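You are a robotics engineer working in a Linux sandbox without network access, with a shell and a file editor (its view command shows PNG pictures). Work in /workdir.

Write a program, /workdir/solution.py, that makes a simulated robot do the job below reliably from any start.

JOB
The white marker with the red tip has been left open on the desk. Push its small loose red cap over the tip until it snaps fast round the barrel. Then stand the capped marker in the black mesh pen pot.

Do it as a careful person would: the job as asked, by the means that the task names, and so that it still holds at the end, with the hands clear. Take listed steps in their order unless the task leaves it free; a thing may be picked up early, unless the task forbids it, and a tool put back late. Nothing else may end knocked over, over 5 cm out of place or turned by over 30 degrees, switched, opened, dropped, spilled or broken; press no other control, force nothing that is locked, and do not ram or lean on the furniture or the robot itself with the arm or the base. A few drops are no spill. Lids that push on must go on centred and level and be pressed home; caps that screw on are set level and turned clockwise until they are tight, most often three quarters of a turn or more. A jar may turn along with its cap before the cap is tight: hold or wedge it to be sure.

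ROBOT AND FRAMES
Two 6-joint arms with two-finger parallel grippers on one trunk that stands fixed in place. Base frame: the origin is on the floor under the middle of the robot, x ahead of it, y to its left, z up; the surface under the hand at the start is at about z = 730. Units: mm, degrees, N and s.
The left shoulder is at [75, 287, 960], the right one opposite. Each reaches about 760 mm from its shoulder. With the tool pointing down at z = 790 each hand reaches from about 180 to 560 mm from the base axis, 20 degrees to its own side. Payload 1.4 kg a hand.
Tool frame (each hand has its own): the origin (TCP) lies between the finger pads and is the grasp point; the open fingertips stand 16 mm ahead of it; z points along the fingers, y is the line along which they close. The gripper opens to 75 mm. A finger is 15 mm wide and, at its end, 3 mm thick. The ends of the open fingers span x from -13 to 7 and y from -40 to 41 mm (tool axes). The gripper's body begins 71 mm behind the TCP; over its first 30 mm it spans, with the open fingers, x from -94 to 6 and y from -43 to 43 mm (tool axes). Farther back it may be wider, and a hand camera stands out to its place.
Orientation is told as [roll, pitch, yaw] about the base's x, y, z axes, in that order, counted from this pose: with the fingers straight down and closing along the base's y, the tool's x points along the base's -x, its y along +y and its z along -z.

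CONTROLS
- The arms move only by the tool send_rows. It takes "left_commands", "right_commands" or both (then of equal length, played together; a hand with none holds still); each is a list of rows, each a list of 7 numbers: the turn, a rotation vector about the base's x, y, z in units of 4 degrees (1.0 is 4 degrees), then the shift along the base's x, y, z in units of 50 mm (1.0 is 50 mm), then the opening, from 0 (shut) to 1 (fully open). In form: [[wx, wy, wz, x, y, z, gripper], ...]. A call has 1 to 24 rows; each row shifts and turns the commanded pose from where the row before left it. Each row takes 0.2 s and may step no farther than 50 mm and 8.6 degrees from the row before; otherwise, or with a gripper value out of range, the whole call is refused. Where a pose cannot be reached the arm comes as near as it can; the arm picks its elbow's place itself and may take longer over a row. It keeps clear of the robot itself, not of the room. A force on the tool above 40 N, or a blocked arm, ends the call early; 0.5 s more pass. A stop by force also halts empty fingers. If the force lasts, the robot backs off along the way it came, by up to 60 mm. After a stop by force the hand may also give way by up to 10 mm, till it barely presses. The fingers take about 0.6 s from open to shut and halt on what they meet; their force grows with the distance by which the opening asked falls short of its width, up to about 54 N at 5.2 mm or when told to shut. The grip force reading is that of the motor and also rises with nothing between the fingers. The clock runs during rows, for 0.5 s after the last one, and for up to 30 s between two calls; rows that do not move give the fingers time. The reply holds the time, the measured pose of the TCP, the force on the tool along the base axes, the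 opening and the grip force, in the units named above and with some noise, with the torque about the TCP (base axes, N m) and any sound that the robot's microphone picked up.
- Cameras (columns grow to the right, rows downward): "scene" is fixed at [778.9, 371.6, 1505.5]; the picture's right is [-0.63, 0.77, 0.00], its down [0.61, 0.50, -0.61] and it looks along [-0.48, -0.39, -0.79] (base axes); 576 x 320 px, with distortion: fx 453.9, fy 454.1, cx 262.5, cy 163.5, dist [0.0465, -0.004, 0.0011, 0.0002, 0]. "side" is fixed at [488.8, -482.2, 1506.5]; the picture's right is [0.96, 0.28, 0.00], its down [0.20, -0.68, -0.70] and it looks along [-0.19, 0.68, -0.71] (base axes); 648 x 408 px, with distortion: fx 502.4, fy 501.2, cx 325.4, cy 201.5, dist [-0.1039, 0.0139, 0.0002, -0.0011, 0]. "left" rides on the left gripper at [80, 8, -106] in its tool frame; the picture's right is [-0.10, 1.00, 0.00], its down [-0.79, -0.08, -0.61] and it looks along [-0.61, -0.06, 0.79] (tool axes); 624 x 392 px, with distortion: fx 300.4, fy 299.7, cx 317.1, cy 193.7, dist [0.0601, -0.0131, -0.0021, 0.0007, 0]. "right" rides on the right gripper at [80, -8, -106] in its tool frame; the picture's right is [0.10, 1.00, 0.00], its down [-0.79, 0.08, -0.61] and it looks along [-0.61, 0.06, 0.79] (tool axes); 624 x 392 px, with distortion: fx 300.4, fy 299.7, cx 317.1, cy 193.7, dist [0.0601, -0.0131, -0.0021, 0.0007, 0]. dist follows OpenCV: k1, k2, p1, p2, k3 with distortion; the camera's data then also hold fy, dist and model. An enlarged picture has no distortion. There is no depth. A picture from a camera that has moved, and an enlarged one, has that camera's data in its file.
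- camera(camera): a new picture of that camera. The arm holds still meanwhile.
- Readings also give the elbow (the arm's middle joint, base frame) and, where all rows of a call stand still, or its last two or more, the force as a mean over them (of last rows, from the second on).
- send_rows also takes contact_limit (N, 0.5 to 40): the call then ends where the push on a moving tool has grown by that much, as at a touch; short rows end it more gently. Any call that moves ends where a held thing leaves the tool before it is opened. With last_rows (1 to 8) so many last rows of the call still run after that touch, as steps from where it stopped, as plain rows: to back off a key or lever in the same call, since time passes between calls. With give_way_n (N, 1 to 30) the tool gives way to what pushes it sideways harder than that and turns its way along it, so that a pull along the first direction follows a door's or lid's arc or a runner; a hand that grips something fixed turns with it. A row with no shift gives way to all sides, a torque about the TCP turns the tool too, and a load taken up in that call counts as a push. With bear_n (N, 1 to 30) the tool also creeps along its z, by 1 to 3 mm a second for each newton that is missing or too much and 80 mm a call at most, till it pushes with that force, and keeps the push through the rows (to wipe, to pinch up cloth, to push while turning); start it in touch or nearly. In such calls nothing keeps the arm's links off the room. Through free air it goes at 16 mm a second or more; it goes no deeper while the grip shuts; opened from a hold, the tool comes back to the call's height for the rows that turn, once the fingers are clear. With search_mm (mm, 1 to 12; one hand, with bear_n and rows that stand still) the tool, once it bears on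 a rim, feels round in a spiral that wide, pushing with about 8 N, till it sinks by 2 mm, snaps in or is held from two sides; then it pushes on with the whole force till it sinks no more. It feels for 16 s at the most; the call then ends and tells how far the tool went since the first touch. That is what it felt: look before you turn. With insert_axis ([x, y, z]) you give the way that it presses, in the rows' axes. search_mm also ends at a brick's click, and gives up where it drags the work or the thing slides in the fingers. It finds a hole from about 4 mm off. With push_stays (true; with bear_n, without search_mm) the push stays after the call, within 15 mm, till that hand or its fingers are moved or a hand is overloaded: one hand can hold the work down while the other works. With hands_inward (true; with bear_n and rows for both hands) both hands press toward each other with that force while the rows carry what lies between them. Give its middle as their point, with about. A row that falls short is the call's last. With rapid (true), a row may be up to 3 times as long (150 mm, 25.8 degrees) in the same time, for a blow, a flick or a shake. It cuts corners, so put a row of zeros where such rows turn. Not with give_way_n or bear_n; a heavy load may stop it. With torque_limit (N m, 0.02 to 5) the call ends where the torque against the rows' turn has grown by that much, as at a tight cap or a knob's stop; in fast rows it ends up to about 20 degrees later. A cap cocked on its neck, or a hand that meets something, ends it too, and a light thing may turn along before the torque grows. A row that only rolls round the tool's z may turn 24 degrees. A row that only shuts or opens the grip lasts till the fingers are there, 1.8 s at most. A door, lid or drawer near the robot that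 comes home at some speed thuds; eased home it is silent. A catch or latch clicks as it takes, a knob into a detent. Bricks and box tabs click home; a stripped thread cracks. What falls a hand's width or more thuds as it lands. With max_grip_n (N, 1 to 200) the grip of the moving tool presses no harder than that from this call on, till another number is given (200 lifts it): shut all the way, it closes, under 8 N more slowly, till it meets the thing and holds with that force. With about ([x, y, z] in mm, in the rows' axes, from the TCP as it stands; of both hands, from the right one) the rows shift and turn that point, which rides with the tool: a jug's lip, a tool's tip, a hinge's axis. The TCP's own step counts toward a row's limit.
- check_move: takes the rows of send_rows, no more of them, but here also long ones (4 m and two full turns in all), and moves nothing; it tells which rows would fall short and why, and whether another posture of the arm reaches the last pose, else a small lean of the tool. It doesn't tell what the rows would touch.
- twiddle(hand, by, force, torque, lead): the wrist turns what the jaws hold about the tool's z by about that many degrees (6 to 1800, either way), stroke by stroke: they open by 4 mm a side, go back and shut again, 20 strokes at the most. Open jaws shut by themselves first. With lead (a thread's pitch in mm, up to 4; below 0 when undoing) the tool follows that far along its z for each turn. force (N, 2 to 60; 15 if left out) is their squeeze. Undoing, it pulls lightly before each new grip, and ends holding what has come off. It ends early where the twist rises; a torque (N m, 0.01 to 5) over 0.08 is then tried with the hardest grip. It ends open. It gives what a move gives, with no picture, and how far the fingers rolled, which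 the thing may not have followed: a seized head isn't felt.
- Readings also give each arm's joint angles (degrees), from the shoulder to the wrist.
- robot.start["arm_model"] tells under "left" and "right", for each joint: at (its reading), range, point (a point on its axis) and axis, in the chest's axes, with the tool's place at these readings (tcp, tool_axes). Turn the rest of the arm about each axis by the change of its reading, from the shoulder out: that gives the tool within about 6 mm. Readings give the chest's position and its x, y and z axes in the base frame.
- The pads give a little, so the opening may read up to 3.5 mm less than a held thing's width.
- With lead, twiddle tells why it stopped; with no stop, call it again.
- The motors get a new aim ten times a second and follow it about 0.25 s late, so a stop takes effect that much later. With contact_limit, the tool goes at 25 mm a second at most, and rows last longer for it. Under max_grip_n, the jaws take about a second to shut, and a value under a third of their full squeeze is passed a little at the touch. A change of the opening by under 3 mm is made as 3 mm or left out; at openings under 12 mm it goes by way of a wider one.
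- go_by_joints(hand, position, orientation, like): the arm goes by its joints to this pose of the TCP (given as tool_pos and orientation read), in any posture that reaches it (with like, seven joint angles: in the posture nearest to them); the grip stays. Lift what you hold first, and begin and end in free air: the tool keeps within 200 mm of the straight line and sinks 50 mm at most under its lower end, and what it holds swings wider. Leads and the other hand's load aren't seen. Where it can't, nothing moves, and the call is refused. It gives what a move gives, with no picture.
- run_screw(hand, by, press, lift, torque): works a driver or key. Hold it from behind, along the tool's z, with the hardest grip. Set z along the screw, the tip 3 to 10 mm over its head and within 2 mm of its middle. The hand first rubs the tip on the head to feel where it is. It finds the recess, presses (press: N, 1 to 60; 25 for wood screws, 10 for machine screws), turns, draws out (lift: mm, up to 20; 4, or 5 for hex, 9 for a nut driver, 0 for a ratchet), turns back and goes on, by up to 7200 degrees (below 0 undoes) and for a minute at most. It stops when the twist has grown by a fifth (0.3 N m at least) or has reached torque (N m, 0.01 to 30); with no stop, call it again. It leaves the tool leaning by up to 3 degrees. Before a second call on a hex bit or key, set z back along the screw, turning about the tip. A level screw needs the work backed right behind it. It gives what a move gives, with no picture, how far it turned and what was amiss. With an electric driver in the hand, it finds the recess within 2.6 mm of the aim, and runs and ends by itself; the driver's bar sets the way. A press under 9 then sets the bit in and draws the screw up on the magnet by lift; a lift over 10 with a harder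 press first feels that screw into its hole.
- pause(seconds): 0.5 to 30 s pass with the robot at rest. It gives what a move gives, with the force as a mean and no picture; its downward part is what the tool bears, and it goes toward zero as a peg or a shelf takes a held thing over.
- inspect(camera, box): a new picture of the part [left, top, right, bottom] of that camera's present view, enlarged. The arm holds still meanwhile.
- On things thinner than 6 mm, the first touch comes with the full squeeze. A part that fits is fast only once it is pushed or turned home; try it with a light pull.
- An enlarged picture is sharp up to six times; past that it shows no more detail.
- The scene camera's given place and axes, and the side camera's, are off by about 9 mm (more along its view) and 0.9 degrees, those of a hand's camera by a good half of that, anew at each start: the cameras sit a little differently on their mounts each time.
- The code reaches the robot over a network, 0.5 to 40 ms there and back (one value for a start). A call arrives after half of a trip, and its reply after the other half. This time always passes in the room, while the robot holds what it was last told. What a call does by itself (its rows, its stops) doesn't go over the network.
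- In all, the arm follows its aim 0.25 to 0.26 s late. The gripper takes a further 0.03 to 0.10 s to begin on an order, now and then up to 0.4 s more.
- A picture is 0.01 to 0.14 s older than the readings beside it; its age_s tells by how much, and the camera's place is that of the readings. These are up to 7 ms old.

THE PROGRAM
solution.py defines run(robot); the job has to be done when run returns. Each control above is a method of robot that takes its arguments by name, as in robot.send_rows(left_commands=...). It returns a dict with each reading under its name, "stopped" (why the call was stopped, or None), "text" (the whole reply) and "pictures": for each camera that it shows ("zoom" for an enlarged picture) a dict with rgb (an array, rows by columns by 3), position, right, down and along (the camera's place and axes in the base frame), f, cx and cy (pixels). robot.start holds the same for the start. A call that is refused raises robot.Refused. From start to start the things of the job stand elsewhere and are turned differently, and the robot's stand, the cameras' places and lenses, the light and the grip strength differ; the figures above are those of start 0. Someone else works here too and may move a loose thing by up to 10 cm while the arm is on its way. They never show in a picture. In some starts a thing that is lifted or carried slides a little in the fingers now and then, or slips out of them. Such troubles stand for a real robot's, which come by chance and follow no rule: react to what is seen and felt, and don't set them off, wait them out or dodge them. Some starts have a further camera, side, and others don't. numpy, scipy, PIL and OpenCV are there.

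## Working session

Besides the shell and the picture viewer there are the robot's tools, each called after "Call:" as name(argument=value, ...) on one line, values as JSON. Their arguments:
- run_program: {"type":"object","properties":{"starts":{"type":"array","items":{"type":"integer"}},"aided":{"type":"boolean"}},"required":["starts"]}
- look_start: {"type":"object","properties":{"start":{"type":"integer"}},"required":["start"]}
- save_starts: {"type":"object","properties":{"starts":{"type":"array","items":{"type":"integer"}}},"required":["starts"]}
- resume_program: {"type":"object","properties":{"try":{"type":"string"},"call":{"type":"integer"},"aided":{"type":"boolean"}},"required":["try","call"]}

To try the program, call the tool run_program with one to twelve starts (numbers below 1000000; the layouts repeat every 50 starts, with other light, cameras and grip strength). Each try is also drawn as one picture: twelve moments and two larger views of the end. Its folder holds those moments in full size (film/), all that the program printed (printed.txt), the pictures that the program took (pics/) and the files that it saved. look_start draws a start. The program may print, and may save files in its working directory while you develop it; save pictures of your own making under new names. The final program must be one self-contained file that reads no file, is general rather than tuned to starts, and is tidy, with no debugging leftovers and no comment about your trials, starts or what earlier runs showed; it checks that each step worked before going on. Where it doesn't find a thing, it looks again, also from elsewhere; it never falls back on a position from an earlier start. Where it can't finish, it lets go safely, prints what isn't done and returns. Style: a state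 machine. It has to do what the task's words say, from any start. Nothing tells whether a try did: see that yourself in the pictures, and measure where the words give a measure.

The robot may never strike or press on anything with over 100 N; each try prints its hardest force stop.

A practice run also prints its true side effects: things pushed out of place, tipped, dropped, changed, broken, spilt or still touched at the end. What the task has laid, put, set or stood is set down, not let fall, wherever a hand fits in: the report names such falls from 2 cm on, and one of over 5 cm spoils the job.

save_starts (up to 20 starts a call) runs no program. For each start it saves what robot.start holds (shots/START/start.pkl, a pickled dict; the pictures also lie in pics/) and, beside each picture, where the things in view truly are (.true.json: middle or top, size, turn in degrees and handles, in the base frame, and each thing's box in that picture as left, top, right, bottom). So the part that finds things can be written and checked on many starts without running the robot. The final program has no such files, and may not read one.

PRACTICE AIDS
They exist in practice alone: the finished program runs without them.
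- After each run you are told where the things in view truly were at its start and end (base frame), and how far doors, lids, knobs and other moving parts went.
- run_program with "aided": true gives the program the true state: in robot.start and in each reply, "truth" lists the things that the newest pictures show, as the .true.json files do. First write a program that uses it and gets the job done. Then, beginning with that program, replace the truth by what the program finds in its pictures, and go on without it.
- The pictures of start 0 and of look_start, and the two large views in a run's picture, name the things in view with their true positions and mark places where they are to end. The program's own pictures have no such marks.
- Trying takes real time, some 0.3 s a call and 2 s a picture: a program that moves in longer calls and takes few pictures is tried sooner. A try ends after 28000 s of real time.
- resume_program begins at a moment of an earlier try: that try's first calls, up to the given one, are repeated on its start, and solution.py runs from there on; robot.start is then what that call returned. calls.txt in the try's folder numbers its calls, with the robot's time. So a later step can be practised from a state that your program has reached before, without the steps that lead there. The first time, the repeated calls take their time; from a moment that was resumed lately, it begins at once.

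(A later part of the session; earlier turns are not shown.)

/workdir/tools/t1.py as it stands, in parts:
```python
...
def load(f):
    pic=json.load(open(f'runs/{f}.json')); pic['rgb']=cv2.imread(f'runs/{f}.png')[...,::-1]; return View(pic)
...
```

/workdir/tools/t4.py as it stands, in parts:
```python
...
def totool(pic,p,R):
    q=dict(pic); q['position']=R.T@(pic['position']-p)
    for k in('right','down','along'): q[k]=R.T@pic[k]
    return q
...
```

```bash
mkdir -p /workdir/src; cd /workdir; cat > src/a_geo.py <<'E'
"""Cap the open marker and stand it in the mesh pen pot.

The right hand takes the cap and the left hand the marker.  Both hand cameras
guide the cap onto the tip.  The left hand then lays the capped marker down,
takes it again by the cap and, watched by the right hand's camera, stands it in
the pot.  The arms' readings are only roughly true, so every fine move is made
from a fresh picture, relative to the fingers or to the other part.

Units are mm, degrees and N.  A pose is a 4 x 4 matrix in the base frame.
"""
import itertools
import math
from dataclasses import dataclass

import cv2
import numpy as np
from scipy.ndimage import map_coordinates
from scipy.spatial.transform import Rotation
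import pickle, time  #dbg

X_AXIS, Y_AXIS, UP = np.eye(3)
DESK = 730.0                      # height of the desk top
CLEAR = DESK + 112.0              # hands and loads cross the desk above this
WORK_AREA = ((150.0, 900.0), (-500.0, 560.0))


# ---------------------------------------------------------------- geometry

def unit(v):
    return np.asarray(v, float) / np.linalg.norm(v)


def turn(vector):
    """The rotation matrix of a rotation vector in degrees."""
    return cv2.Rodrigues(np.radians(np.asarray(vector, float)))[0]


def turn_of(matrix):
    return Rotation.from_matrix(matrix).as_rotvec(degrees=True)


def angle_about(axis, a, b):
    """The turn about the axis that brings a over b."""
    return math.degrees(math.atan2(np.linalg.det([axis, a, b]), a @ b - (a @ axis) * (b @ axis)))


def angle_between(a, b):
    return math.degrees(math.acos(np.clip(unit(a) @ unit(b), -1, 1)))


def across(v, axis):
    """The part of v that is square to the axis."""
    return v - axis * (v @ axis)


def heading(azimuth, elevation=0.0):
    a, e = math.radians(azimuth), math.radians(elevation)
    return np.array([math.cos(a) * math.cos(e), math.sin(a) * math.cos(e), math.sin(e)])


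def frame(z, y):
    """Axes with the given z, and with y as near as possible to the given one."""
    z = unit(z)
    y = unit(across(np.asarray(y, float), z))
    return np.column_stack([np.cross(y, z), y, z])


def pose(position, axes):
    result = np.eye(4)
    result[:3, :3], result[:3, 3] = axes, position
    return result


def place(by, points):
    return np.asarray(points, float) @ by[:3, :3].T + by[:3, 3]


def inverse(t):
    return pose(-t[:3, :3].T @ t[:3, 3], t[:3, :3].T)


def shifted(t, shift):
    return pose(t[:3, 3] + shift, t[:3, :3])


def swing(pivot, rotation, shift=0.0):
    """The motion that turns about a pivot and then shifts."""
    return pose(pivot - rotation @ pivot + shift, rotation)


def distance(a, b):
    return float(np.linalg.norm(a[:3, 3] - b[:3, 3]))


def twist(a, b):
    return float(np.linalg.norm(turn_of(a[:3, :3] @ b[:3, :3].T)))


# ------------------------------------------------------------------ shapes

RED, WHITE, BLACK = "red", "white", "black"


def rings(*profile):
    """Points on a solid of revolution about z, from (z, radius) pairs."""
    a = np.linspace(0, 2 * np.pi, 48, endpoint=False)
    return np.vstack([np.column_stack([r * np.cos(a), r * np.sin(a), z + 0 * a]) for z, r in profile])


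@dataclass(frozen=True, eq=False)
class Shape:
    """A thing as convex parts (points, colour), and the middle of its striking colour."""
    name: str
    parts: tuple
    middle: tuple

    def points(self, colour=None):
        return np.vstack([p for p, c in self.parts if colour in (None, c)])


# The marker's origin is its shoulder and the cap's is its mouth, with z towards
# the tip and the closed end, so the two frames coincide when the cap is home.
RADIUS, BARREL_LENGTH, TIP_LENGTH, CAP_LENGTH = 9.05, 94.3, 32.7, 40.0
BARREL = (rings((0, RADIUS), (-BARREL_LENGTH, RADIUS)), WHITE)
NECK = (rings((0, 6.15), (14, 6.15), (22.8, 2.9)), RED)
NIB = (rings((22.8, 2.1), (28, 2.1), (TIP_LENGTH, 0.9)), RED)
SLEEVE = (rings((0, 9.1), (CAP_LENGTH - 0.3, 9.1), (CAP_LENGTH, 8.8)), RED)
CLIP = (np.array(list(itertools.product((8, 12.1), (-2, 2), (9, 37.8)))), RED)
MARKER = Shape("marker", (NECK, NIB, BARREL), (0, 0, 12))
CAP = Shape("cap", (SLEEVE, CLIP), (0, 0, 20))
CAPPED = Shape("capped marker", (SLEEVE, CLIP, BARREL), (0, 0, 20))

# The pot's origin is the middle of its foot.
POT_RADIUS, POT_HEIGHT, POT_FLOOR = 40.0, 98.0, 5.0
POT = Shape("pen pot", ((rings((0, POT_RADIUS - 1), (POT_HEIGHT, POT_RADIUS)), BLACK),), (0, 0, 49))

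# A finger's outline as its hand's camera sees it: tool x, distance out from the pad, tool z.
FINGER = np.array([[7.5, 24.1, -54.2], [6.3, 7.65, -11.7], [5.7, 3.1, 16.6],
                   [4.8, 0.5, 16.6], [-7.7, 0.1, 14.1], [-41.3, 1.55, -26.4]])

# Balls (tool x, y, z, radius) that cover a hand behind its fingertips, camera included.
HAND_BALLS = np.array([[-8, 0, -18, 20], [-22, 0, -48, 34], [-18, 26, -85, 27], [-18, -26, -85, 27],
                       [-70, 26, -85, 27], [-70, -26, -85, 27], [-44, 0, -125, 38], [-44, 0, -175, 48],
                       [20, 0, -130, 14], [50, 0, -125, 14], [88, 0, -116, 26]], float)


def finger_outline(gap, side):
    return np.column_stack([FINGER[:, 0], side * (gap / 2 + FINGER[:, 1]), FINGER[:, 2]])


@dataclass
class Body:
    """A shape at a pose, with how far (mm, degrees) that pose may be off."""
    shape: Shape
    pose: np.ndarray
    slack: tuple = (15.0, 4.0)
    fit: float = 0.0              # share of its coloured outline that lay on edges
    barrel_fit: float = 0.0       # the same for the white barrel

    @property
    def axis(self):
        return self.pose[:3, 2]

    @property
    def middle(self):
        return place(self.pose, self.shape.middle)

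    def at(self, z):
        return place(self.pose, (0, 0, z))

    def moved(self, motion, slack=None):
        return Body(self.shape, motion @ self.pose, slack or self.slack)


E
cat > src/b_vis.py <<'E'
# ------------------------------------------------------------------ vision

def camera_pose(picture):
    axes = np.column_stack([picture["right"], picture["down"], picture["along"]])
    return pose(picture["position"], Rotation.from_matrix(axes).as_matrix())


def sample(image, pixels):
    return map_coordinates(image, [pixels[..., 1], pixels[..., 0]], order=1, mode="nearest")


def depth_inside(polygon, pixels):
    """How many pixels inside a convex polygon each point lies."""
    edge = np.roll(polygon, -1, 0) - polygon
    normal = np.column_stack([edge[:, 1], -edge[:, 0]])
    normal /= np.linalg.norm(normal, axis=1)[:, None] + 1e-12
    return -(pixels @ normal.T - (polygon * normal).sum(1)).max(1)


class View:
    """A picture, freed of distortion and colour cast, with the pose of its camera."""

    def __init__(self, picture, camera):
        self.camera = camera
        self.f = float(picture["f"])
        self.centre = np.array([picture["cx"], picture["cy"]], float)
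        self.fingers = []         # outlines of the camera's own fingers
        rgb = np.ascontiguousarray(picture["rgb"][..., :3])
        self.height, self.width = rgb.shape[:2]
        if "dist" in picture:
            plain = np.array([[self.f, 0, self.centre[0]], [0, self.f, self.centre[1]], [0, 0, 1]])
            lens = plain.copy()
            lens[1, 1] = picture.get("fy", self.f)
            maps = cv2.initUndistortRectifyMap(lens, np.asarray(picture["dist"], float), None, plain,
                                               (self.width, self.height), cv2.CV_32FC1)
            rgb = cv2.remap(rgb, *maps, cv2.INTER_CUBIC, borderMode=cv2.BORDER_REPLICATE)
        self.raw = rgb  #dbg
        self.picture = picture  #dbg
        rgb = cv2.GaussianBlur(rgb.astype(np.float32), (0, 0), 0.7)
        pixels = rgb[::4, ::4].reshape(-1, 3)
        white = np.median(pixels[pixels.sum(1) >= np.median(pixels.sum(1))], 0) + 1
        self.rgb = rgb * (white.mean() / white)
        self.redness = np.log((self.rgb[..., 0] + 8) / (self.rgb[..., 1:].max(2) + 8))
        self.light = np.log(self.rgb.mean(2) + 20)

    @property
    def eye(self):
        return self.camera[:3, 3]

    def depth(self, points):
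        return (points - self.eye) @ self.camera[:3, 2]

    def pixels(self, points):
        local = (points - self.eye) @ self.camera[:3, :3]
        return local[..., :2] / np.maximum(local[..., 2:], 1.0) * self.f + self.centre

    def ray(self, pixel):
        return unit(self.camera[:3, :3] @ np.append((pixel - self.centre) / self.f, 1.0))

    def shows(self, pixels, border=3):
        u, v = pixels[..., 0], pixels[..., 1]
        return (u > border) & (u < self.width - 1 - border) & (v > border) & (v < self.height - 1 - border)

    def hull(self, points):
        """The points that make up the outline of a convex part, and their pixels."""
        pixels = self.pixels(points)
        order = cv2.convexHull(pixels.astype(np.float32), returnPoints=False)[:, 0]
        return points[order], pixels[order]

    def hidden(self, pixels, margin=3):
        """Which pixels are off the picture or on the camera's own fingers."""
        hidden = ~self.shows(pixels)
        for polygon in self.fingers:
            hidden |= depth_inside(polygon, pixels) > -margin
        return hidden

    def motion_terms(self, points, pixels, normals, pivot):
        """How edge points move along their normals per mm of shift and degree of turn."""
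        planes = np.column_stack([normals, -((pixels - self.centre) / self.f * normals).sum(1)])
        shift = planes @ self.camera[:3, :3].T * (self.f / self.depth(points))[:, None]
        return np.column_stack([shift, np.radians(np.cross(points - pivot, shift))])


def outline(view, body, others=()):
    """Visible points of a body's outline: places, pixels, outward normals and kinds.

    A kind is 1 where red ends outwards, -1 where it begins, 2 where black ends, else 0.
    """
    hulls = [view.hull(place(body.pose, points)) + (colour,) for points, colour in body.shape.parts]
    barrel_in_front = (view.eye - body.pose[:3, 3]) @ body.axis < 0
    covers = [view.hull(place(o.pose, p))[1] for o in others for p, c in o.shape.parts if c == RED]
    found = []
    for corners, polygon, colour in hulls:
        edge = np.roll(polygon, -1, 0) - polygon
        length = np.linalg.norm(edge, axis=1) + 1e-9
        run = np.append(0, np.cumsum(length))
        step = max(run[-1] / 400, 6.0 if colour == WHITE else 3.0)
        along = np.arange(step / 2, run[-1], step)
        k = np.searchsorted(run, along) - 1
        after = (k + 1) % len(polygon)
        share = (along - run[k]) / length[k]
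        depth = view.depth(corners)
        true_share = share * depth[k] / (share * depth[k] + (1 - share) * depth[after])
        points = corners[k] + (corners[after] - corners[k]) * true_share[:, None]
        pixels = polygon[k] + edge[k] * share[:, None]
        normals = np.column_stack([edge[k, 1], -edge[k, 0]]) / length[k, None]
        kinds = np.full(len(k), {RED: 1, WHITE: 0, BLACK: 2}[colour])
        keep = ~view.hidden(pixels)
        for _, other, other_colour in hulls:
            if other is polygon or (colour, other_colour, barrel_in_front) == (RED, WHITE, False):
                continue
            inside = depth_inside(other, pixels) > -0.5
            if (colour, other_colour, barrel_in_front) == (WHITE, RED, True):
                kinds[inside] = -1
            else:
                keep &= ~inside
        for cover in covers:
            keep &= depth_inside(cover, pixels) < -3
        found.append((points[keep], pixels[keep], normals[keep], kinds[keep]))
    return [np.concatenate(column) for column in zip(*found)]


def find_edges(view, pixels, normals, kinds, reach):
    """Offset along each normal, and strength, of the best edge of the wanted kind."""
    steps = np.arange(-reach - 1.5, reach + 1.6, 0.5)
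    probe = pixels[:, None] + normals[:, None] * steps[None, :, None]
    redness = np.clip(sample(view.redness, probe), 0, 0.55)
    rgb = np.stack([sample(view.rgb[..., c], probe) for c in range(3)], -1)
    level = rgb.mean(2)
    change = np.linalg.norm(rgb[:, 4:-2] - rgb[:, 2:-4], axis=2) / (level[:, 3:-3] + 40)
    kinds, steps = kinds[:, None], steps[3:-3]
    fall = np.where(kinds == 2, 0.5 * np.log((level[:, 6:] + 20) / (level[:, :-6] + 20)),
                    (redness[:, :-6] - redness[:, 6:]) * kinds)
    score = np.where(kinds == 0, 0.5 * np.minimum(change, 0.3) + 0.02 * change,
                     np.sqrt(np.maximum(fall, 0) * change))
    best = np.argmax(score * (1 - 0.3 * (steps / reach) ** 2), 1)
    rows = np.arange(len(best))
    weight = np.maximum(change - 0.6 * change[rows, best][:, None], 0)
    weight *= np.abs(steps - steps[best][:, None]) <= 1.5
    return weight @ steps / (weight.sum(1) + 1e-9), score[rows, best]


def robust_step(terms, offsets, weights, slack, pull, reach):
    """Least-squares motion onto the edges, with outliers damped and a pull towards the prior."""
    prior = np.diag(4.0 / slack ** 2)
    step = np.zeros(len(slack))
    for sweep in range(6):
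        scale = max(0.4, reach / (2 + sweep))
        weighted = terms.T * (weights / (1 + ((offsets - terms @ step) / scale) ** 2))
        step = np.linalg.solve(weighted @ terms + prior, weighted @ offsets + prior @ pull)
    return step


def track(views, bodies, reaches=(12, 10, 8, 6, 4, 3, 2, 2)):
    """Move the bodies onto their edges in the views; any view but the first may move as well."""
    pivot = bodies[0].middle
    slack = np.repeat(np.ravel([b.slack for b in bodies] + [(8.0, 3.0)] * (len(views) - 1)), 3)
    total = np.zeros(len(slack))
    for reach in reaches:
        columns = []
        for (v, view), (b, body) in itertools.product(enumerate(views), enumerate(bodies)):
            points, pixels, normals, kinds = outline(view, body, [o for o in bodies if o is not body])
            offsets, strength = find_edges(view, pixels, normals, kinds, reach)
            terms = np.zeros((len(points), len(slack)))
            terms[:, 6 * b:6 * b + 6] = view.motion_terms(points, pixels, normals, body.middle)
            if v:
                first = 6 * (len(bodies) + v - 1)
                terms[:, first:first + 6] = -view.motion_terms(points, pixels, normals, pivot)
            columns.append((terms, offsets, strength, kinds, np.full(len(points), v), np.full(len(points), b)))
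        terms, offsets, strength, kinds, in_view, of_body = (np.concatenate(c) for c in zip(*columns))
        weights = np.clip((strength - 0.015) / 0.04, 0, 1) * np.where(kinds == 0, 0.4 * (reach <= 4), 1)
        step = robust_step(terms, offsets, weights, slack, -total, reach)
        total += step
        for body, part in zip(bodies, step.reshape(-1, 6)):
            body.pose = swing(body.middle, turn(part[3:]), part[:3]) @ body.pose
        for view, part in zip(views[1:], step.reshape(-1, 6)[len(bodies):]):
            view.camera = swing(pivot, turn(part[3:]), part[:3]) @ view.camera
    on_edge = (np.abs(offsets - terms @ step) < 1.0) & (strength > np.where(kinds == 0, 0.025, 0.04))

    def share(chosen):
        return on_edge[chosen].sum() / max(chosen.sum(), 24)

    for b, body in enumerate(bodies):
        body.fit = min(share((of_body == b) & (in_view == v) & (kinds != 0)) for v in range(len(views)))
        body.barrel_fit = share((of_body == b) & (kinds == 0))


def slide(view, body, reach):
    """Swing a body about the camera, by up to reach mm, onto the best red patch; gives the match."""
    size = view.f / max(view.depth(body.middle), 50.0)
    scale = min(1.0, 1.6 / size)
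    polygons = [view.hull(place(body.pose, p))[1] * scale for p, c in body.shape.parts if c == RED]
    low, high = np.floor(np.vstack(polygons).min(0)) - 5, np.ceil(np.vstack(polygons).max(0)) + 5
    room = int(reach * size * scale) + 1
    if (high - low).max() > 400:
        return -1.0
    inside = np.zeros((high - low).astype(int)[::-1], np.uint8)
    for polygon in polygons:
        cv2.fillConvexPoly(inside, np.rint((polygon - low) * 16).astype(np.int32), 1, shift=4)
    around = cv2.dilate(inside, np.ones((7, 7))) - inside
    kernel = (inside / inside.sum() - around / around.sum()).astype(np.float32)
    red = cv2.GaussianBlur(np.clip(view.redness / 0.4, 0, 1), (0, 0), 0.4 / scale)
    window = cv2.warpAffine(red, np.array([[scale, 0, room - low[0]], [0, scale, room - low[1]]]),
                            (kernel.shape[1] + 2 * room, kernel.shape[0] + 2 * room))
    match = cv2.matchTemplate(window, kernel, cv2.TM_CCORR)
    match -= 0.05 * (np.hypot(*(np.indices(match.shape) - room)) / room) ** 2
    _, score, _, best = cv2.minMaxLoc(match)
    pixel = view.pixels(body.middle)
    rotation = np.cross(view.ray(pixel), view.ray(pixel + (np.array(best) - room) / scale))
    body.pose = swing(view.eye, turn(np.degrees(rotation))) @ body.pose
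    return score


def with_best_clip(view, body):
    """The cap turned about its axis so that the clip suits the picture best."""
    def score(candidate):
        _, pixels, normals, kinds = outline(view, candidate)
        offsets, strength = find_edges(view, pixels, normals, kinds, 3)
        good = (strength > 0.04) & (np.abs(offsets) < 1.5)
        return (np.where(good, 0.3, -1.0) * (kinds != 0)).sum()

    return max((body.moved(swing(body.middle, turn(body.axis * a))) for a in range(0, 360, 10)), key=score)


def settle_on(view, body):
    """Fit a roughly placed body to one view."""
    if body.shape is MARKER:
        track([view], [body])
        return body
    plain = Body(Shape("", tuple(p for p in body.shape.parts if p is not CLIP), CAP.middle), body.pose, body.slack)
    track([view], [plain], (12, 10, 8, 6, 4, 3))
    body = with_best_clip(view, Body(body.shape, plain.pose, body.slack))
    track([view], [body], (8, 6, 4, 3, 2, 2))
    return body


def red_spots(view):
    """Places on the desk where the view shows a red patch about as big as the cap or the tip."""
    count, labels, stats, centres = cv2.connectedComponentsWithStats((view.redness > 0.25).astype(np.uint8))
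    spots = []
    for k in range(1, count):
        ray = view.ray(centres[k])
        if stats[k, 4] < 8 or ray[2] > -0.3 or view.redness[labels == k].max() < 0.45:
            continue
        spot = view.eye + ray * (DESK + 14 - view.eye[2]) / ray[2]
        size = view.depth(spot) / view.f
        within = all(low < c < high for c, (low, high) in zip(spot, WORK_AREA))
        if within and 50 < stats[k, 4] * size ** 2 < 2000 and stats[k, 2:4].max() * size < 85:
            spots.append(spot)
    return spots


def resting_ways(shape, spot):
    """The ways in which a shape can rest on the desk at a spot."""
    ways = [(frame(heading(a), UP), RADIUS) for a in range(0, 180 if shape is CAP else 360, 12)]
    if shape is CAP:
        ways += [(turn(UP * a), CAP_LENGTH / 2) for a in range(0, 360, 90)]
    return [(Body(shape, pose(spot - axes @ shape.middle, axes), (15.0, 3.0)), DESK + height)
            for axes, height in ways]


def guesses(view, shape, spot, reach):
    """Resting poses of a shape near a spot, as (match, body), the best first."""
    found = []
    for body, height in resting_ways(shape, spot):
        ray = body.middle - view.eye
        body.pose = shifted(body.pose, ray * (height - body.middle[2]) / ray[2])
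        found.append((slide(view, body, reach), body))
    return sorted(found, key=lambda entry: -entry[0])


def recognise(view, shape, spot, reach=20.0):
    """The shape resting near the spot in an enlarged view, or None."""
    ranked = [body for match, body in guesses(view, shape, spot, reach) if match > 0.3]
    tried = []
    for body in ranked:
        if len(tried) < 4 and all(angle_between(body.axis, other.axis) > 20 for other in tried):
            tried.append(body)
    fitted = [(guess.moved(np.eye(4)), settle_on(view, guess)) for guess in tried]
    fitted = [body for guess, body in fitted
              if abs(angle_between(body.axis, UP) - angle_between(guess.axis, UP)) < 12
              and abs(view.depth(body.middle) / view.depth(guess.middle) - 1) < 0.18]
    best = max(fitted, key=lambda body: body.fit + 0.5 * body.barrel_fit * (shape is CAPPED), default=None)
    note("recognise", shape.name, spot.round(), [(round(b.fit, 2), round(b.barrel_fit, 2), b.axis.round(2).tolist()) for b in fitted])  #dbg
    return best if best and best.fit > 0.65 else None


def camera_in_hand(view, gap):
    """The pose of a hand's camera in its tool frame, found from the open fingers, and the fit.

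    The view's own camera pose is the nominal one, in the tool frame.
    """
    points, tangents = [], []
    for side in (-1, 1):
        corners = finger_outline(gap, side)
        for a, b, count in zip(corners, corners[1:], (14, 10, 4, 4, 14)):
            points.append(a + (b - a) * np.linspace(0.15, 0.85, count)[:, None])
            tangents.append(np.tile(unit(b - a) * side, (count, 1)))
    points = np.vstack(points)
    along = view.pixels(points + 0.1 * np.vstack(tangents)) - view.pixels(points)
    normals = np.column_stack([-along[:, 1], along[:, 0]]) / np.linalg.norm(along, axis=1)[:, None]

    down, right = np.gradient(cv2.GaussianBlur(view.light, (0, 0), 1.5))
    shifts = np.array(list(itertools.product(range(-13, 14), range(-13, 14), range(-24, 25, 2))), float)
    shifts = shifts @ view.camera[:3, :3].T
    pixels = np.rint(view.pixels(points + shifts[:, None])).astype(int)
    u, v = pixels[..., 0].clip(0, view.width - 1), pixels[..., 1].clip(0, view.height - 1)
    rise = right[v, u] * normals[:, 0] + down[v, u] * normals[:, 1]
    match = np.sqrt(np.clip(np.maximum(rise, -0.3 * rise), 0, 0.15)).mean(1)
    view.camera = shifted(view.camera, -shifts[match.argmax()])

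    slack, total = np.array([30.0] * 3 + [1.5] * 3), np.zeros(6)
    for reach in (4, 3, 2, 2):
        pixels = view.pixels(points)
        offsets, strength = find_edges(view, pixels, normals, np.full(len(points), 2), reach)
        terms = -view.motion_terms(points, pixels, normals, view.eye)
        step = robust_step(terms, offsets, np.clip(strength / 0.05, 0, 1), slack, -total, reach)
        total += step
        view.camera = swing(view.eye, turn(step[3:]), step[:3]) @ view.camera
    return view.camera, float(np.mean((np.abs(offsets - terms @ step) < 0.7) & (strength > 0.02)))


E
cat > src/c_arm.py <<'E'
# -------------------------------------------------------------------- arms

class Setback(Exception):
    """A step did not work; the job goes on from what is then seen and held."""


class Arm:
    """One arm: its kinematics, its latest readings and what it holds."""
    JOINTS = [0, 1, 3, 4, 5, 6]   # the readings have an idle third entry

    def __init__(self, name, start):
        self.name = name
        model = start["arm_model"][name]
        chest = pose(start["chest position"], np.transpose(start["chest axes"]))
        self.rest = np.array(model["at"], float)[self.JOINTS]
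        self.limits = np.array(model["range"], float)[self.JOINTS]
        self.points = place(chest, np.array(model["point"])[self.JOINTS])
        self.axes = np.array([unit(chest[:3, :3] @ model["axis"][j]) for j in self.JOINTS])
        self.rest_pose = chest @ pose(model["tcp"], Rotation.from_matrix(np.transpose(model["tool_axes"])).as_matrix())
        roll_point, roll_axis = self.points[5], self.axes[5]
        self.wrist = roll_point + roll_axis * ((self.points[4] - roll_point) @ roll_axis)
        self.side = math.copysign(1, self.points[0][1])
        self.read(start)
        self.opening = min(1.0, self.gap / 75)
        self.nominal_camera = inverse(self.pose) @ camera_pose(start["pictures"][name])
        self.camera = self.nominal_camera
        self.calibrated = False
        self.load = None          # the held body, in the tool frame

    def read(self, reply):
        upright = Rotation.from_euler("xyz", reply[self.name + "_orientation"], degrees=True).as_matrix()
        self.pose = pose(reply[self.name + "_tool_pos"], upright @ np.diag([-1.0, 1.0, -1.0]))
        self.joints = np.array(reply[self.name + "_joint angles"], float)[self.JOINTS]
        self.gap = reply[self.name + "_finger_gap"]
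        self.force = np.array(reply.get(self.name + "_mean force", reply[self.name + "_wrist_force"]), float)

    def held(self, slack=(2.0, 1.5)):
        """The held body in the base frame."""
        return self.load.moved(self.pose, slack)

    def forward(self, joints):
        motion = np.eye(4)
        for point, axis, angle in zip(self.points, self.axes, joints - self.rest):
            motion = motion @ swing(point, turn(axis * angle))
        return motion @ self.rest_pose

    def solve(self, goal):
        """The joint angles for a tool pose, limits aside, or None beyond the arm's length."""
        base, shoulder, elbow, bend = self.points[:4]
        pitch_axis, yaw_axis, roll_axis = self.axes[1], self.axes[4], self.axes[5]
        motion = goal @ inverse(self.rest_pose)
        first = angle_about(self.axes[0], self.wrist - base, place(motion, self.wrist) - base)
        motion = swing(base, turn(-first * self.axes[0])) @ motion
        pointing = motion[:3, :3] @ roll_axis
        pitch = angle_about(pitch_axis, roll_axis, pointing)
        pitched = turn(pitch * pitch_axis)
        yaw = angle_about(yaw_axis, roll_axis, pitched.T @ pointing)
        rolled = (pitched @ turn(yaw * yaw_axis)).T @ motion[:3, :3]
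        roll = angle_about(roll_axis, yaw_axis, rolled @ yaw_axis)
        span = place(motion, self.wrist) - pitched @ (self.wrist - bend) - shoulder
        upper, lower = elbow - shoulder, bend - elbow
        cosine = (span @ span - upper @ upper - lower @ lower) / (2 * np.linalg.norm(upper) * np.linalg.norm(lower))
        if abs(cosine) > 1:
            return None
        bent = angle_about(pitch_axis, upper, lower)
        third = math.copysign(math.degrees(math.acos(cosine)), bent) - bent
        second = angle_about(pitch_axis, upper + turn(third * pitch_axis) @ lower, span)
        joints = self.rest + [first, second, third, pitch - second - third, yaw, roll]
        middle = self.limits.mean(1)
        return (joints - middle + 180) % 360 - 180 + middle

    def ease(self, goal):
        """Degrees left to the nearest joint limit or to the stretched elbow; negative out of reach."""
        joints = self.solve(goal)
        if joints is None:
            return -90.0
        return float(min((joints - self.limits[:, 0]).min(), (self.limits[:, 1] - joints).min(), joints[2] - 20))

    def bearing(self, point):
        """The azimuth of a point from the arm's base."""
        return angle_about(UP, X_AXIS, point - self.points[0])

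    def reaching(self, point, tilt=0.0):
        """The tool at a point with a plain wrist, its fingers leaning outwards by tilt."""
        bearing = self.bearing(point)
        return pose(point, frame(heading(bearing, tilt - 90), heading(bearing + 90)))

    def path(self, start, goal, pace):
        """Poses along the straight line, easing in and out; wide turns go the joints' way round."""
        ends = [self.solve(start), self.solve(goal)]
        by_joints = twist(start, goal) > 25 and all(end is not None for end in ends)
        rotation = turn_of(goal[:3, :3] @ start[:3, :3].T)

        def at(share):
            axes = (self.forward(ends[0] + (ends[1] - ends[0]) * share)[:3, :3] if by_joints
                    else turn(rotation * share) @ start[:3, :3])
            return pose(start[:3, 3] + (goal[:3, 3] - start[:3, 3]) * share, axes)

        fastest = 8 * max(twist(at(k / 8), at((k + 1) / 8)) for k in range(8))
        count = math.ceil(1.5 * max(distance(start, goal) / pace, fastest / 7.0, 0.1))
        return [at(t * t * (3 - 2 * t)) for t in np.arange(1, count + 1) / count]

    def lowest(self, tool):
        """The height of the lowest point of the hand and its load at a tool pose."""
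        heights = [*(place(tool, HAND_BALLS[:, :3])[:, 2] - HAND_BALLS[:, 3]), place(tool, (0, 0, 17))[2]]
        if self.load:
            heights.append(place(tool @ self.load.pose, self.load.shape.points())[:, 2].min())
        return min(heights)


def room_between(tool_a, tool_b):
    """The free distance between two hands, fingertips aside."""
    a, b = place(tool_a, HAND_BALLS[:, :3]), place(tool_b, HAND_BALLS[:, :3])
    free = np.linalg.norm(a[:, None] - b, axis=2) - HAND_BALLS[:, 3] - HAND_BALLS[:, 3, None]
    free[0, 0] = np.inf
    return float(free.min())


def room_to_pot(tool, pot):
    """The free distance between a hand and the pot."""
    if pot is None:
        return 100.0
    balls = place(tool, HAND_BALLS[:, :3])
    beside = np.linalg.norm(balls[:, :2] - pot[:2], axis=1) - POT_RADIUS
    above = balls[:, 2] - DESK - POT_HEIGHT
    return float((np.hypot(beside.clip(0), above.clip(0)) - HAND_BALLS[:, 3]).min())


def room_to_trunk(tool):
    """The free distance between a hand and the beam that carries the arms."""
    balls = place(tool, HAND_BALLS[:, :3])
    return float((np.hypot((balls[:, 0] - 75).clip(0), (balls[:, 2] - 925).clip(0)) - HAND_BALLS[:, 3]).min())


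class Rig:
    """Moves and pictures of the robot."""

    def __init__(self, robot):
        self.robot = robot
        self.left, self.right = Arm("left", robot.start), Arm("right", robot.start)
        self.arms = {"left": self.left, "right": self.right}
        self.lenses = robot.start["pictures"]
        self.fixed = [name for name in self.lenses if name not in self.arms]
        self.reply = robot.start

    def other(self, arm):
        return self.right if arm is self.left else self.left

    def take_in(self, reply):
        self.reply = reply
        lost = []
        for arm in self.arms.values():
            arm.read(reply)
            if arm.load and arm.gap < 12:
                lost.append(arm.load.shape.name)
                arm.load = None
        if reply["stopped"]: note("STOP", reply["stopped"])  #dbg
        extra = [t for t in reply["text"].split("\n") if not t.startswith(("left", "right", "chest", "t:", "stopped"))]  #dbg
        if extra: note("TEXT", extra)  #dbg
        if lost:
            raise Setback(f"the {lost[0]} slipped out of the fingers")

    @staticmethod
    def rows(arm, poses):
        steps = zip([arm.pose] + poses, poses)
        return [[*(turn_of(b[:3, :3] @ a[:3, :3].T) / 4).tolist(), *((b[:3, 3] - a[:3, 3]) / 50).tolist(), arm.opening]
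                for a, b in steps]

    def play(self, arm, rows, **options):
        """Send rows; true when they ran to their end."""
        for first in range(0, len(rows), 24):
            self.take_in(self.robot.send_rows(**{arm.name + "_commands": rows[first:first + 24]}, **options))
            if self.reply["stopped"]:
                return False
        return True

    def move(self, arm, goal, pace=25.0, within=None):
        """Go straight to a pose; with within, go on correcting until the reading is that near."""
        for _ in range(5 if within else 1):
            if not self.play(arm, self.rows(arm, arm.path(arm.pose, goal, pace))):
                raise Setback(f"the {arm.name} arm was stopped: {self.reply['stopped']}")
            if within and distance(arm.pose, goal) < within and twist(arm.pose, goal) < max(within, 0.8):
                break
        if distance(arm.pose, goal) > 25:
            raise Setback(f"the {arm.name} arm fell short of its aim")

    def rise(self, arm, height=CLEAR):
        """Lift the hand straight up until all of it is above a height."""
        lift = height - arm.lowest(arm.pose)
        if lift > 4:
            self.move(arm, shifted(arm.pose, UP * lift), pace=18.0)

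    def travel(self, arm, goal, within=None):
        """Go to a pose over the top of the things on the desk."""
        if np.linalg.norm((goal - arm.pose)[:2, 3]) > 30 or twist(goal, arm.pose) > 20:
            self.rise(arm)
            ends = [shifted(p, UP * max(0.0, CLEAR - arm.lowest(p))) for p in (arm.pose, goal)]
            poses = [shifted(p, UP * max(0.0, CLEAR - arm.lowest(p))) for p in arm.path(*ends, pace=28.0)]
            if not self.play(arm, self.rows(arm, poses)):
                raise Setback(f"the {arm.name} arm was stopped: {self.reply['stopped']}")
        self.move(arm, goal, pace=18.0, within=within)

    def park(self, arm):
        """Take an arm out of the other one's way."""
        spot = np.array([340.0, 270.0 * arm.side, 880.0])
        if arm.pose[1, 3] * arm.side < 240 or arm.lowest(arm.pose) < CLEAR - 10:
            self.travel(arm, arm.reaching(spot))

    def grip(self, arm, gap):
        arm.opening = gap / 75
        self.play(arm, [[0.0] * 6 + [arm.opening]])

    def view(self, name, picture):
        arm = self.arms.get(name)
        if arm is None:
            return View(picture, camera_pose(picture))
        tool = camera_pose(picture) @ inverse(arm.nominal_camera)
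        view = View(picture, tool @ arm.camera)
        for side in (-1, 1):
            corners = np.vstack([finger_outline(arm.gap, side), [7, side * arm.gap / 2, -60], [-70, side * arm.gap / 2, -60]])
            view.fingers.append(view.hull(place(tool, corners))[1])
        return view

    def look(self, name):
        return self.view(name, self.robot.camera(camera=name)["pictures"][name])

    def look_closely(self, name, points, margin):
        """An enlarged view of some points with a margin (mm) round them; None when they are out of sight."""
        lens, arm = self.lenses[name], self.arms.get(name)
        local = place(inverse(arm.pose @ arm.camera if arm else camera_pose(lens)), np.atleast_2d(points))
        if local[:, 2].min() < 30:
            return None
        size = np.array(lens["rgb"].shape[1::-1], float)
        pixels = local[:, :2] / local[:, 2:] * lens["f"] + (lens["cx"], lens["cy"])
        margin *= lens["f"] / local[:, 2].mean()
        low, high = np.maximum(pixels.min(0) - margin, 0), np.minimum(pixels.max(0) + margin, size)
        if (high - low).min() < 8:
            return None
        half = size / 2 * np.clip(((high - low) / size).max(), 1 / 6, 1)
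        centre = np.clip((low + high) / 2, half, size - half)
        box = np.rint([*(centre - half), *(centre + half)]).astype(int).tolist()
        return self.view(name, self.robot.inspect(camera=name, box=box)["pictures"]["zoom"])

    def calibrate(self, arm, picture):
        """Find where the hand's camera truly sits, from a picture of its open fingers."""
        camera, fit = camera_in_hand(View(picture, arm.nominal_camera), arm.gap)
        note("calib", arm.name, (camera[:3, 3] - arm.nominal_camera[:3, 3]).round(1), round(fit, 2))  #dbg
        if fit > 0.6:
            arm.camera, arm.calibrated = camera, True


E
cat > src/z_dbg.py <<'E'
DBG = {"n": 0, "robot": None}  #dbg
def note(*a):  #dbg
    print(*a)  #dbg
def show(tag, view, bodies):  #dbg
    if view is None: return  #dbg
    im = np.ascontiguousarray(view.raw[..., ::-1]).copy()  #dbg
    for b in bodies:  #dbg
        if b is None: continue  #dbg
        _, px, _, kinds = outline(view, b, [o for o in bodies if o is not None and o is not b])  #dbg
        for (u, v), k in zip(px, kinds): cv2.circle(im, (int(round(u)), int(round(v))), 0, (0, 255, 0) if k else (255, 255, 0), -1)  #dbg
    for P in view.fingers: cv2.polylines(im, [np.rint(P).astype(np.int32)], True, (120, 60, 0), 1)  #dbg
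    cv2.putText(im, tag + " " + " ".join(f"{b.fit:.2f}/{b.barrel_fit:.2f}" for b in bodies if b), (3, 380 if im.shape[0] > 385 else 310), 0, 0.5, (255, 255, 255), 1)  #dbg
    DBG["n"] += 1  #dbg
    cv2.imwrite(f"v{DBG['n']:03d}_{tag}.jpg", im, [cv2.IMWRITE_JPEG_QUALITY, 90])  #dbg
    pic = {k: v for k, v in view.picture.items() if k != "rgb"}  #dbg
    pic["png"] = cv2.imencode(".png", np.ascontiguousarray(view.picture["rgb"]))[1]  #dbg
    pickle.dump(dict(pic=pic, camera=view.camera, fingers=view.fingers, bodies=[(b.shape.name, b.pose, b.fit, b.barrel_fit) for b in bodies if b]), open(f"v{DBG['n']:03d}_{tag}.pkl", "wb"))  #dbg
E
cat > tools/t5.py <<'E'
import sys,json,pickle; sys.path.insert(0,'tools'); from mont import mont
for f in ('a_geo','b_vis','c_arm','z_dbg'): exec(open(f'src/{f}.py').read())
class Rb: pass
def note(*a): pass
offs=[];fits=[];t0=time.time()
for s in range(60):
    r=Rb(); r.start=pickle.load(open(f'shots/{s}/start.pkl','rb')); rig=Rig(r)
    for a in rig.arms.values():
        cam,fit=camera_in_hand(View(r.start['pictures'][a.name],a.nominal_camera),a.gap)
        offs.append(np.r_[cam[:3,3]-a.nominal_camera[:3,3],turn_of(cam[:3,:3]@a.nominal_camera[:3,:3].T)]); fits.append(fit)
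        if s<3:
            rng=np.random.default_rng(s); q=rng.uniform(a.limits[:,0]*.4+30,a.limits[:,1]*.6); print(np.abs(a.solve(a.forward(q))-q).max().round(2),np.abs(a.solve(a.pose)-a.joints).max().round(2),a.nominal_camera[:3,3].round(1))
offs=np.array(offs); print(offs.mean(0).round(2),offs.std(0).round(2),offs[:2].round(1),np.sort(fits)[:8].round(2),time.time()-t0)
E
python3 tools/t5.py
```

```text
0.0 0.1 [  79.7    7.  -105.1]
0.0 0.07 [  81.5   -9.5 -105.9]
0.01 0.14 [  79.4    7.6 -105.6]
0.0 0.04 [  80.5   -8.9 -106.1]
0.0 0.06 [  79.7    7.9 -105.5]
0.0 0.08 [  79.1   -6.1 -105.9]
[-0.11 -0.38 -0.41  0.    0.05 -0.05] [4.8  3.22 5.93 0.3  0.27 0.26] [[ 1.9  8.  -1.2 -0.1 -0.1 -0.3]
 [-3.9  2.2 -1.9  0.3  0.4 -0.3]] [0.75 0.76 0.8  0.82 0.83 0.84 0.85 0.85] 14.60588812828064
```

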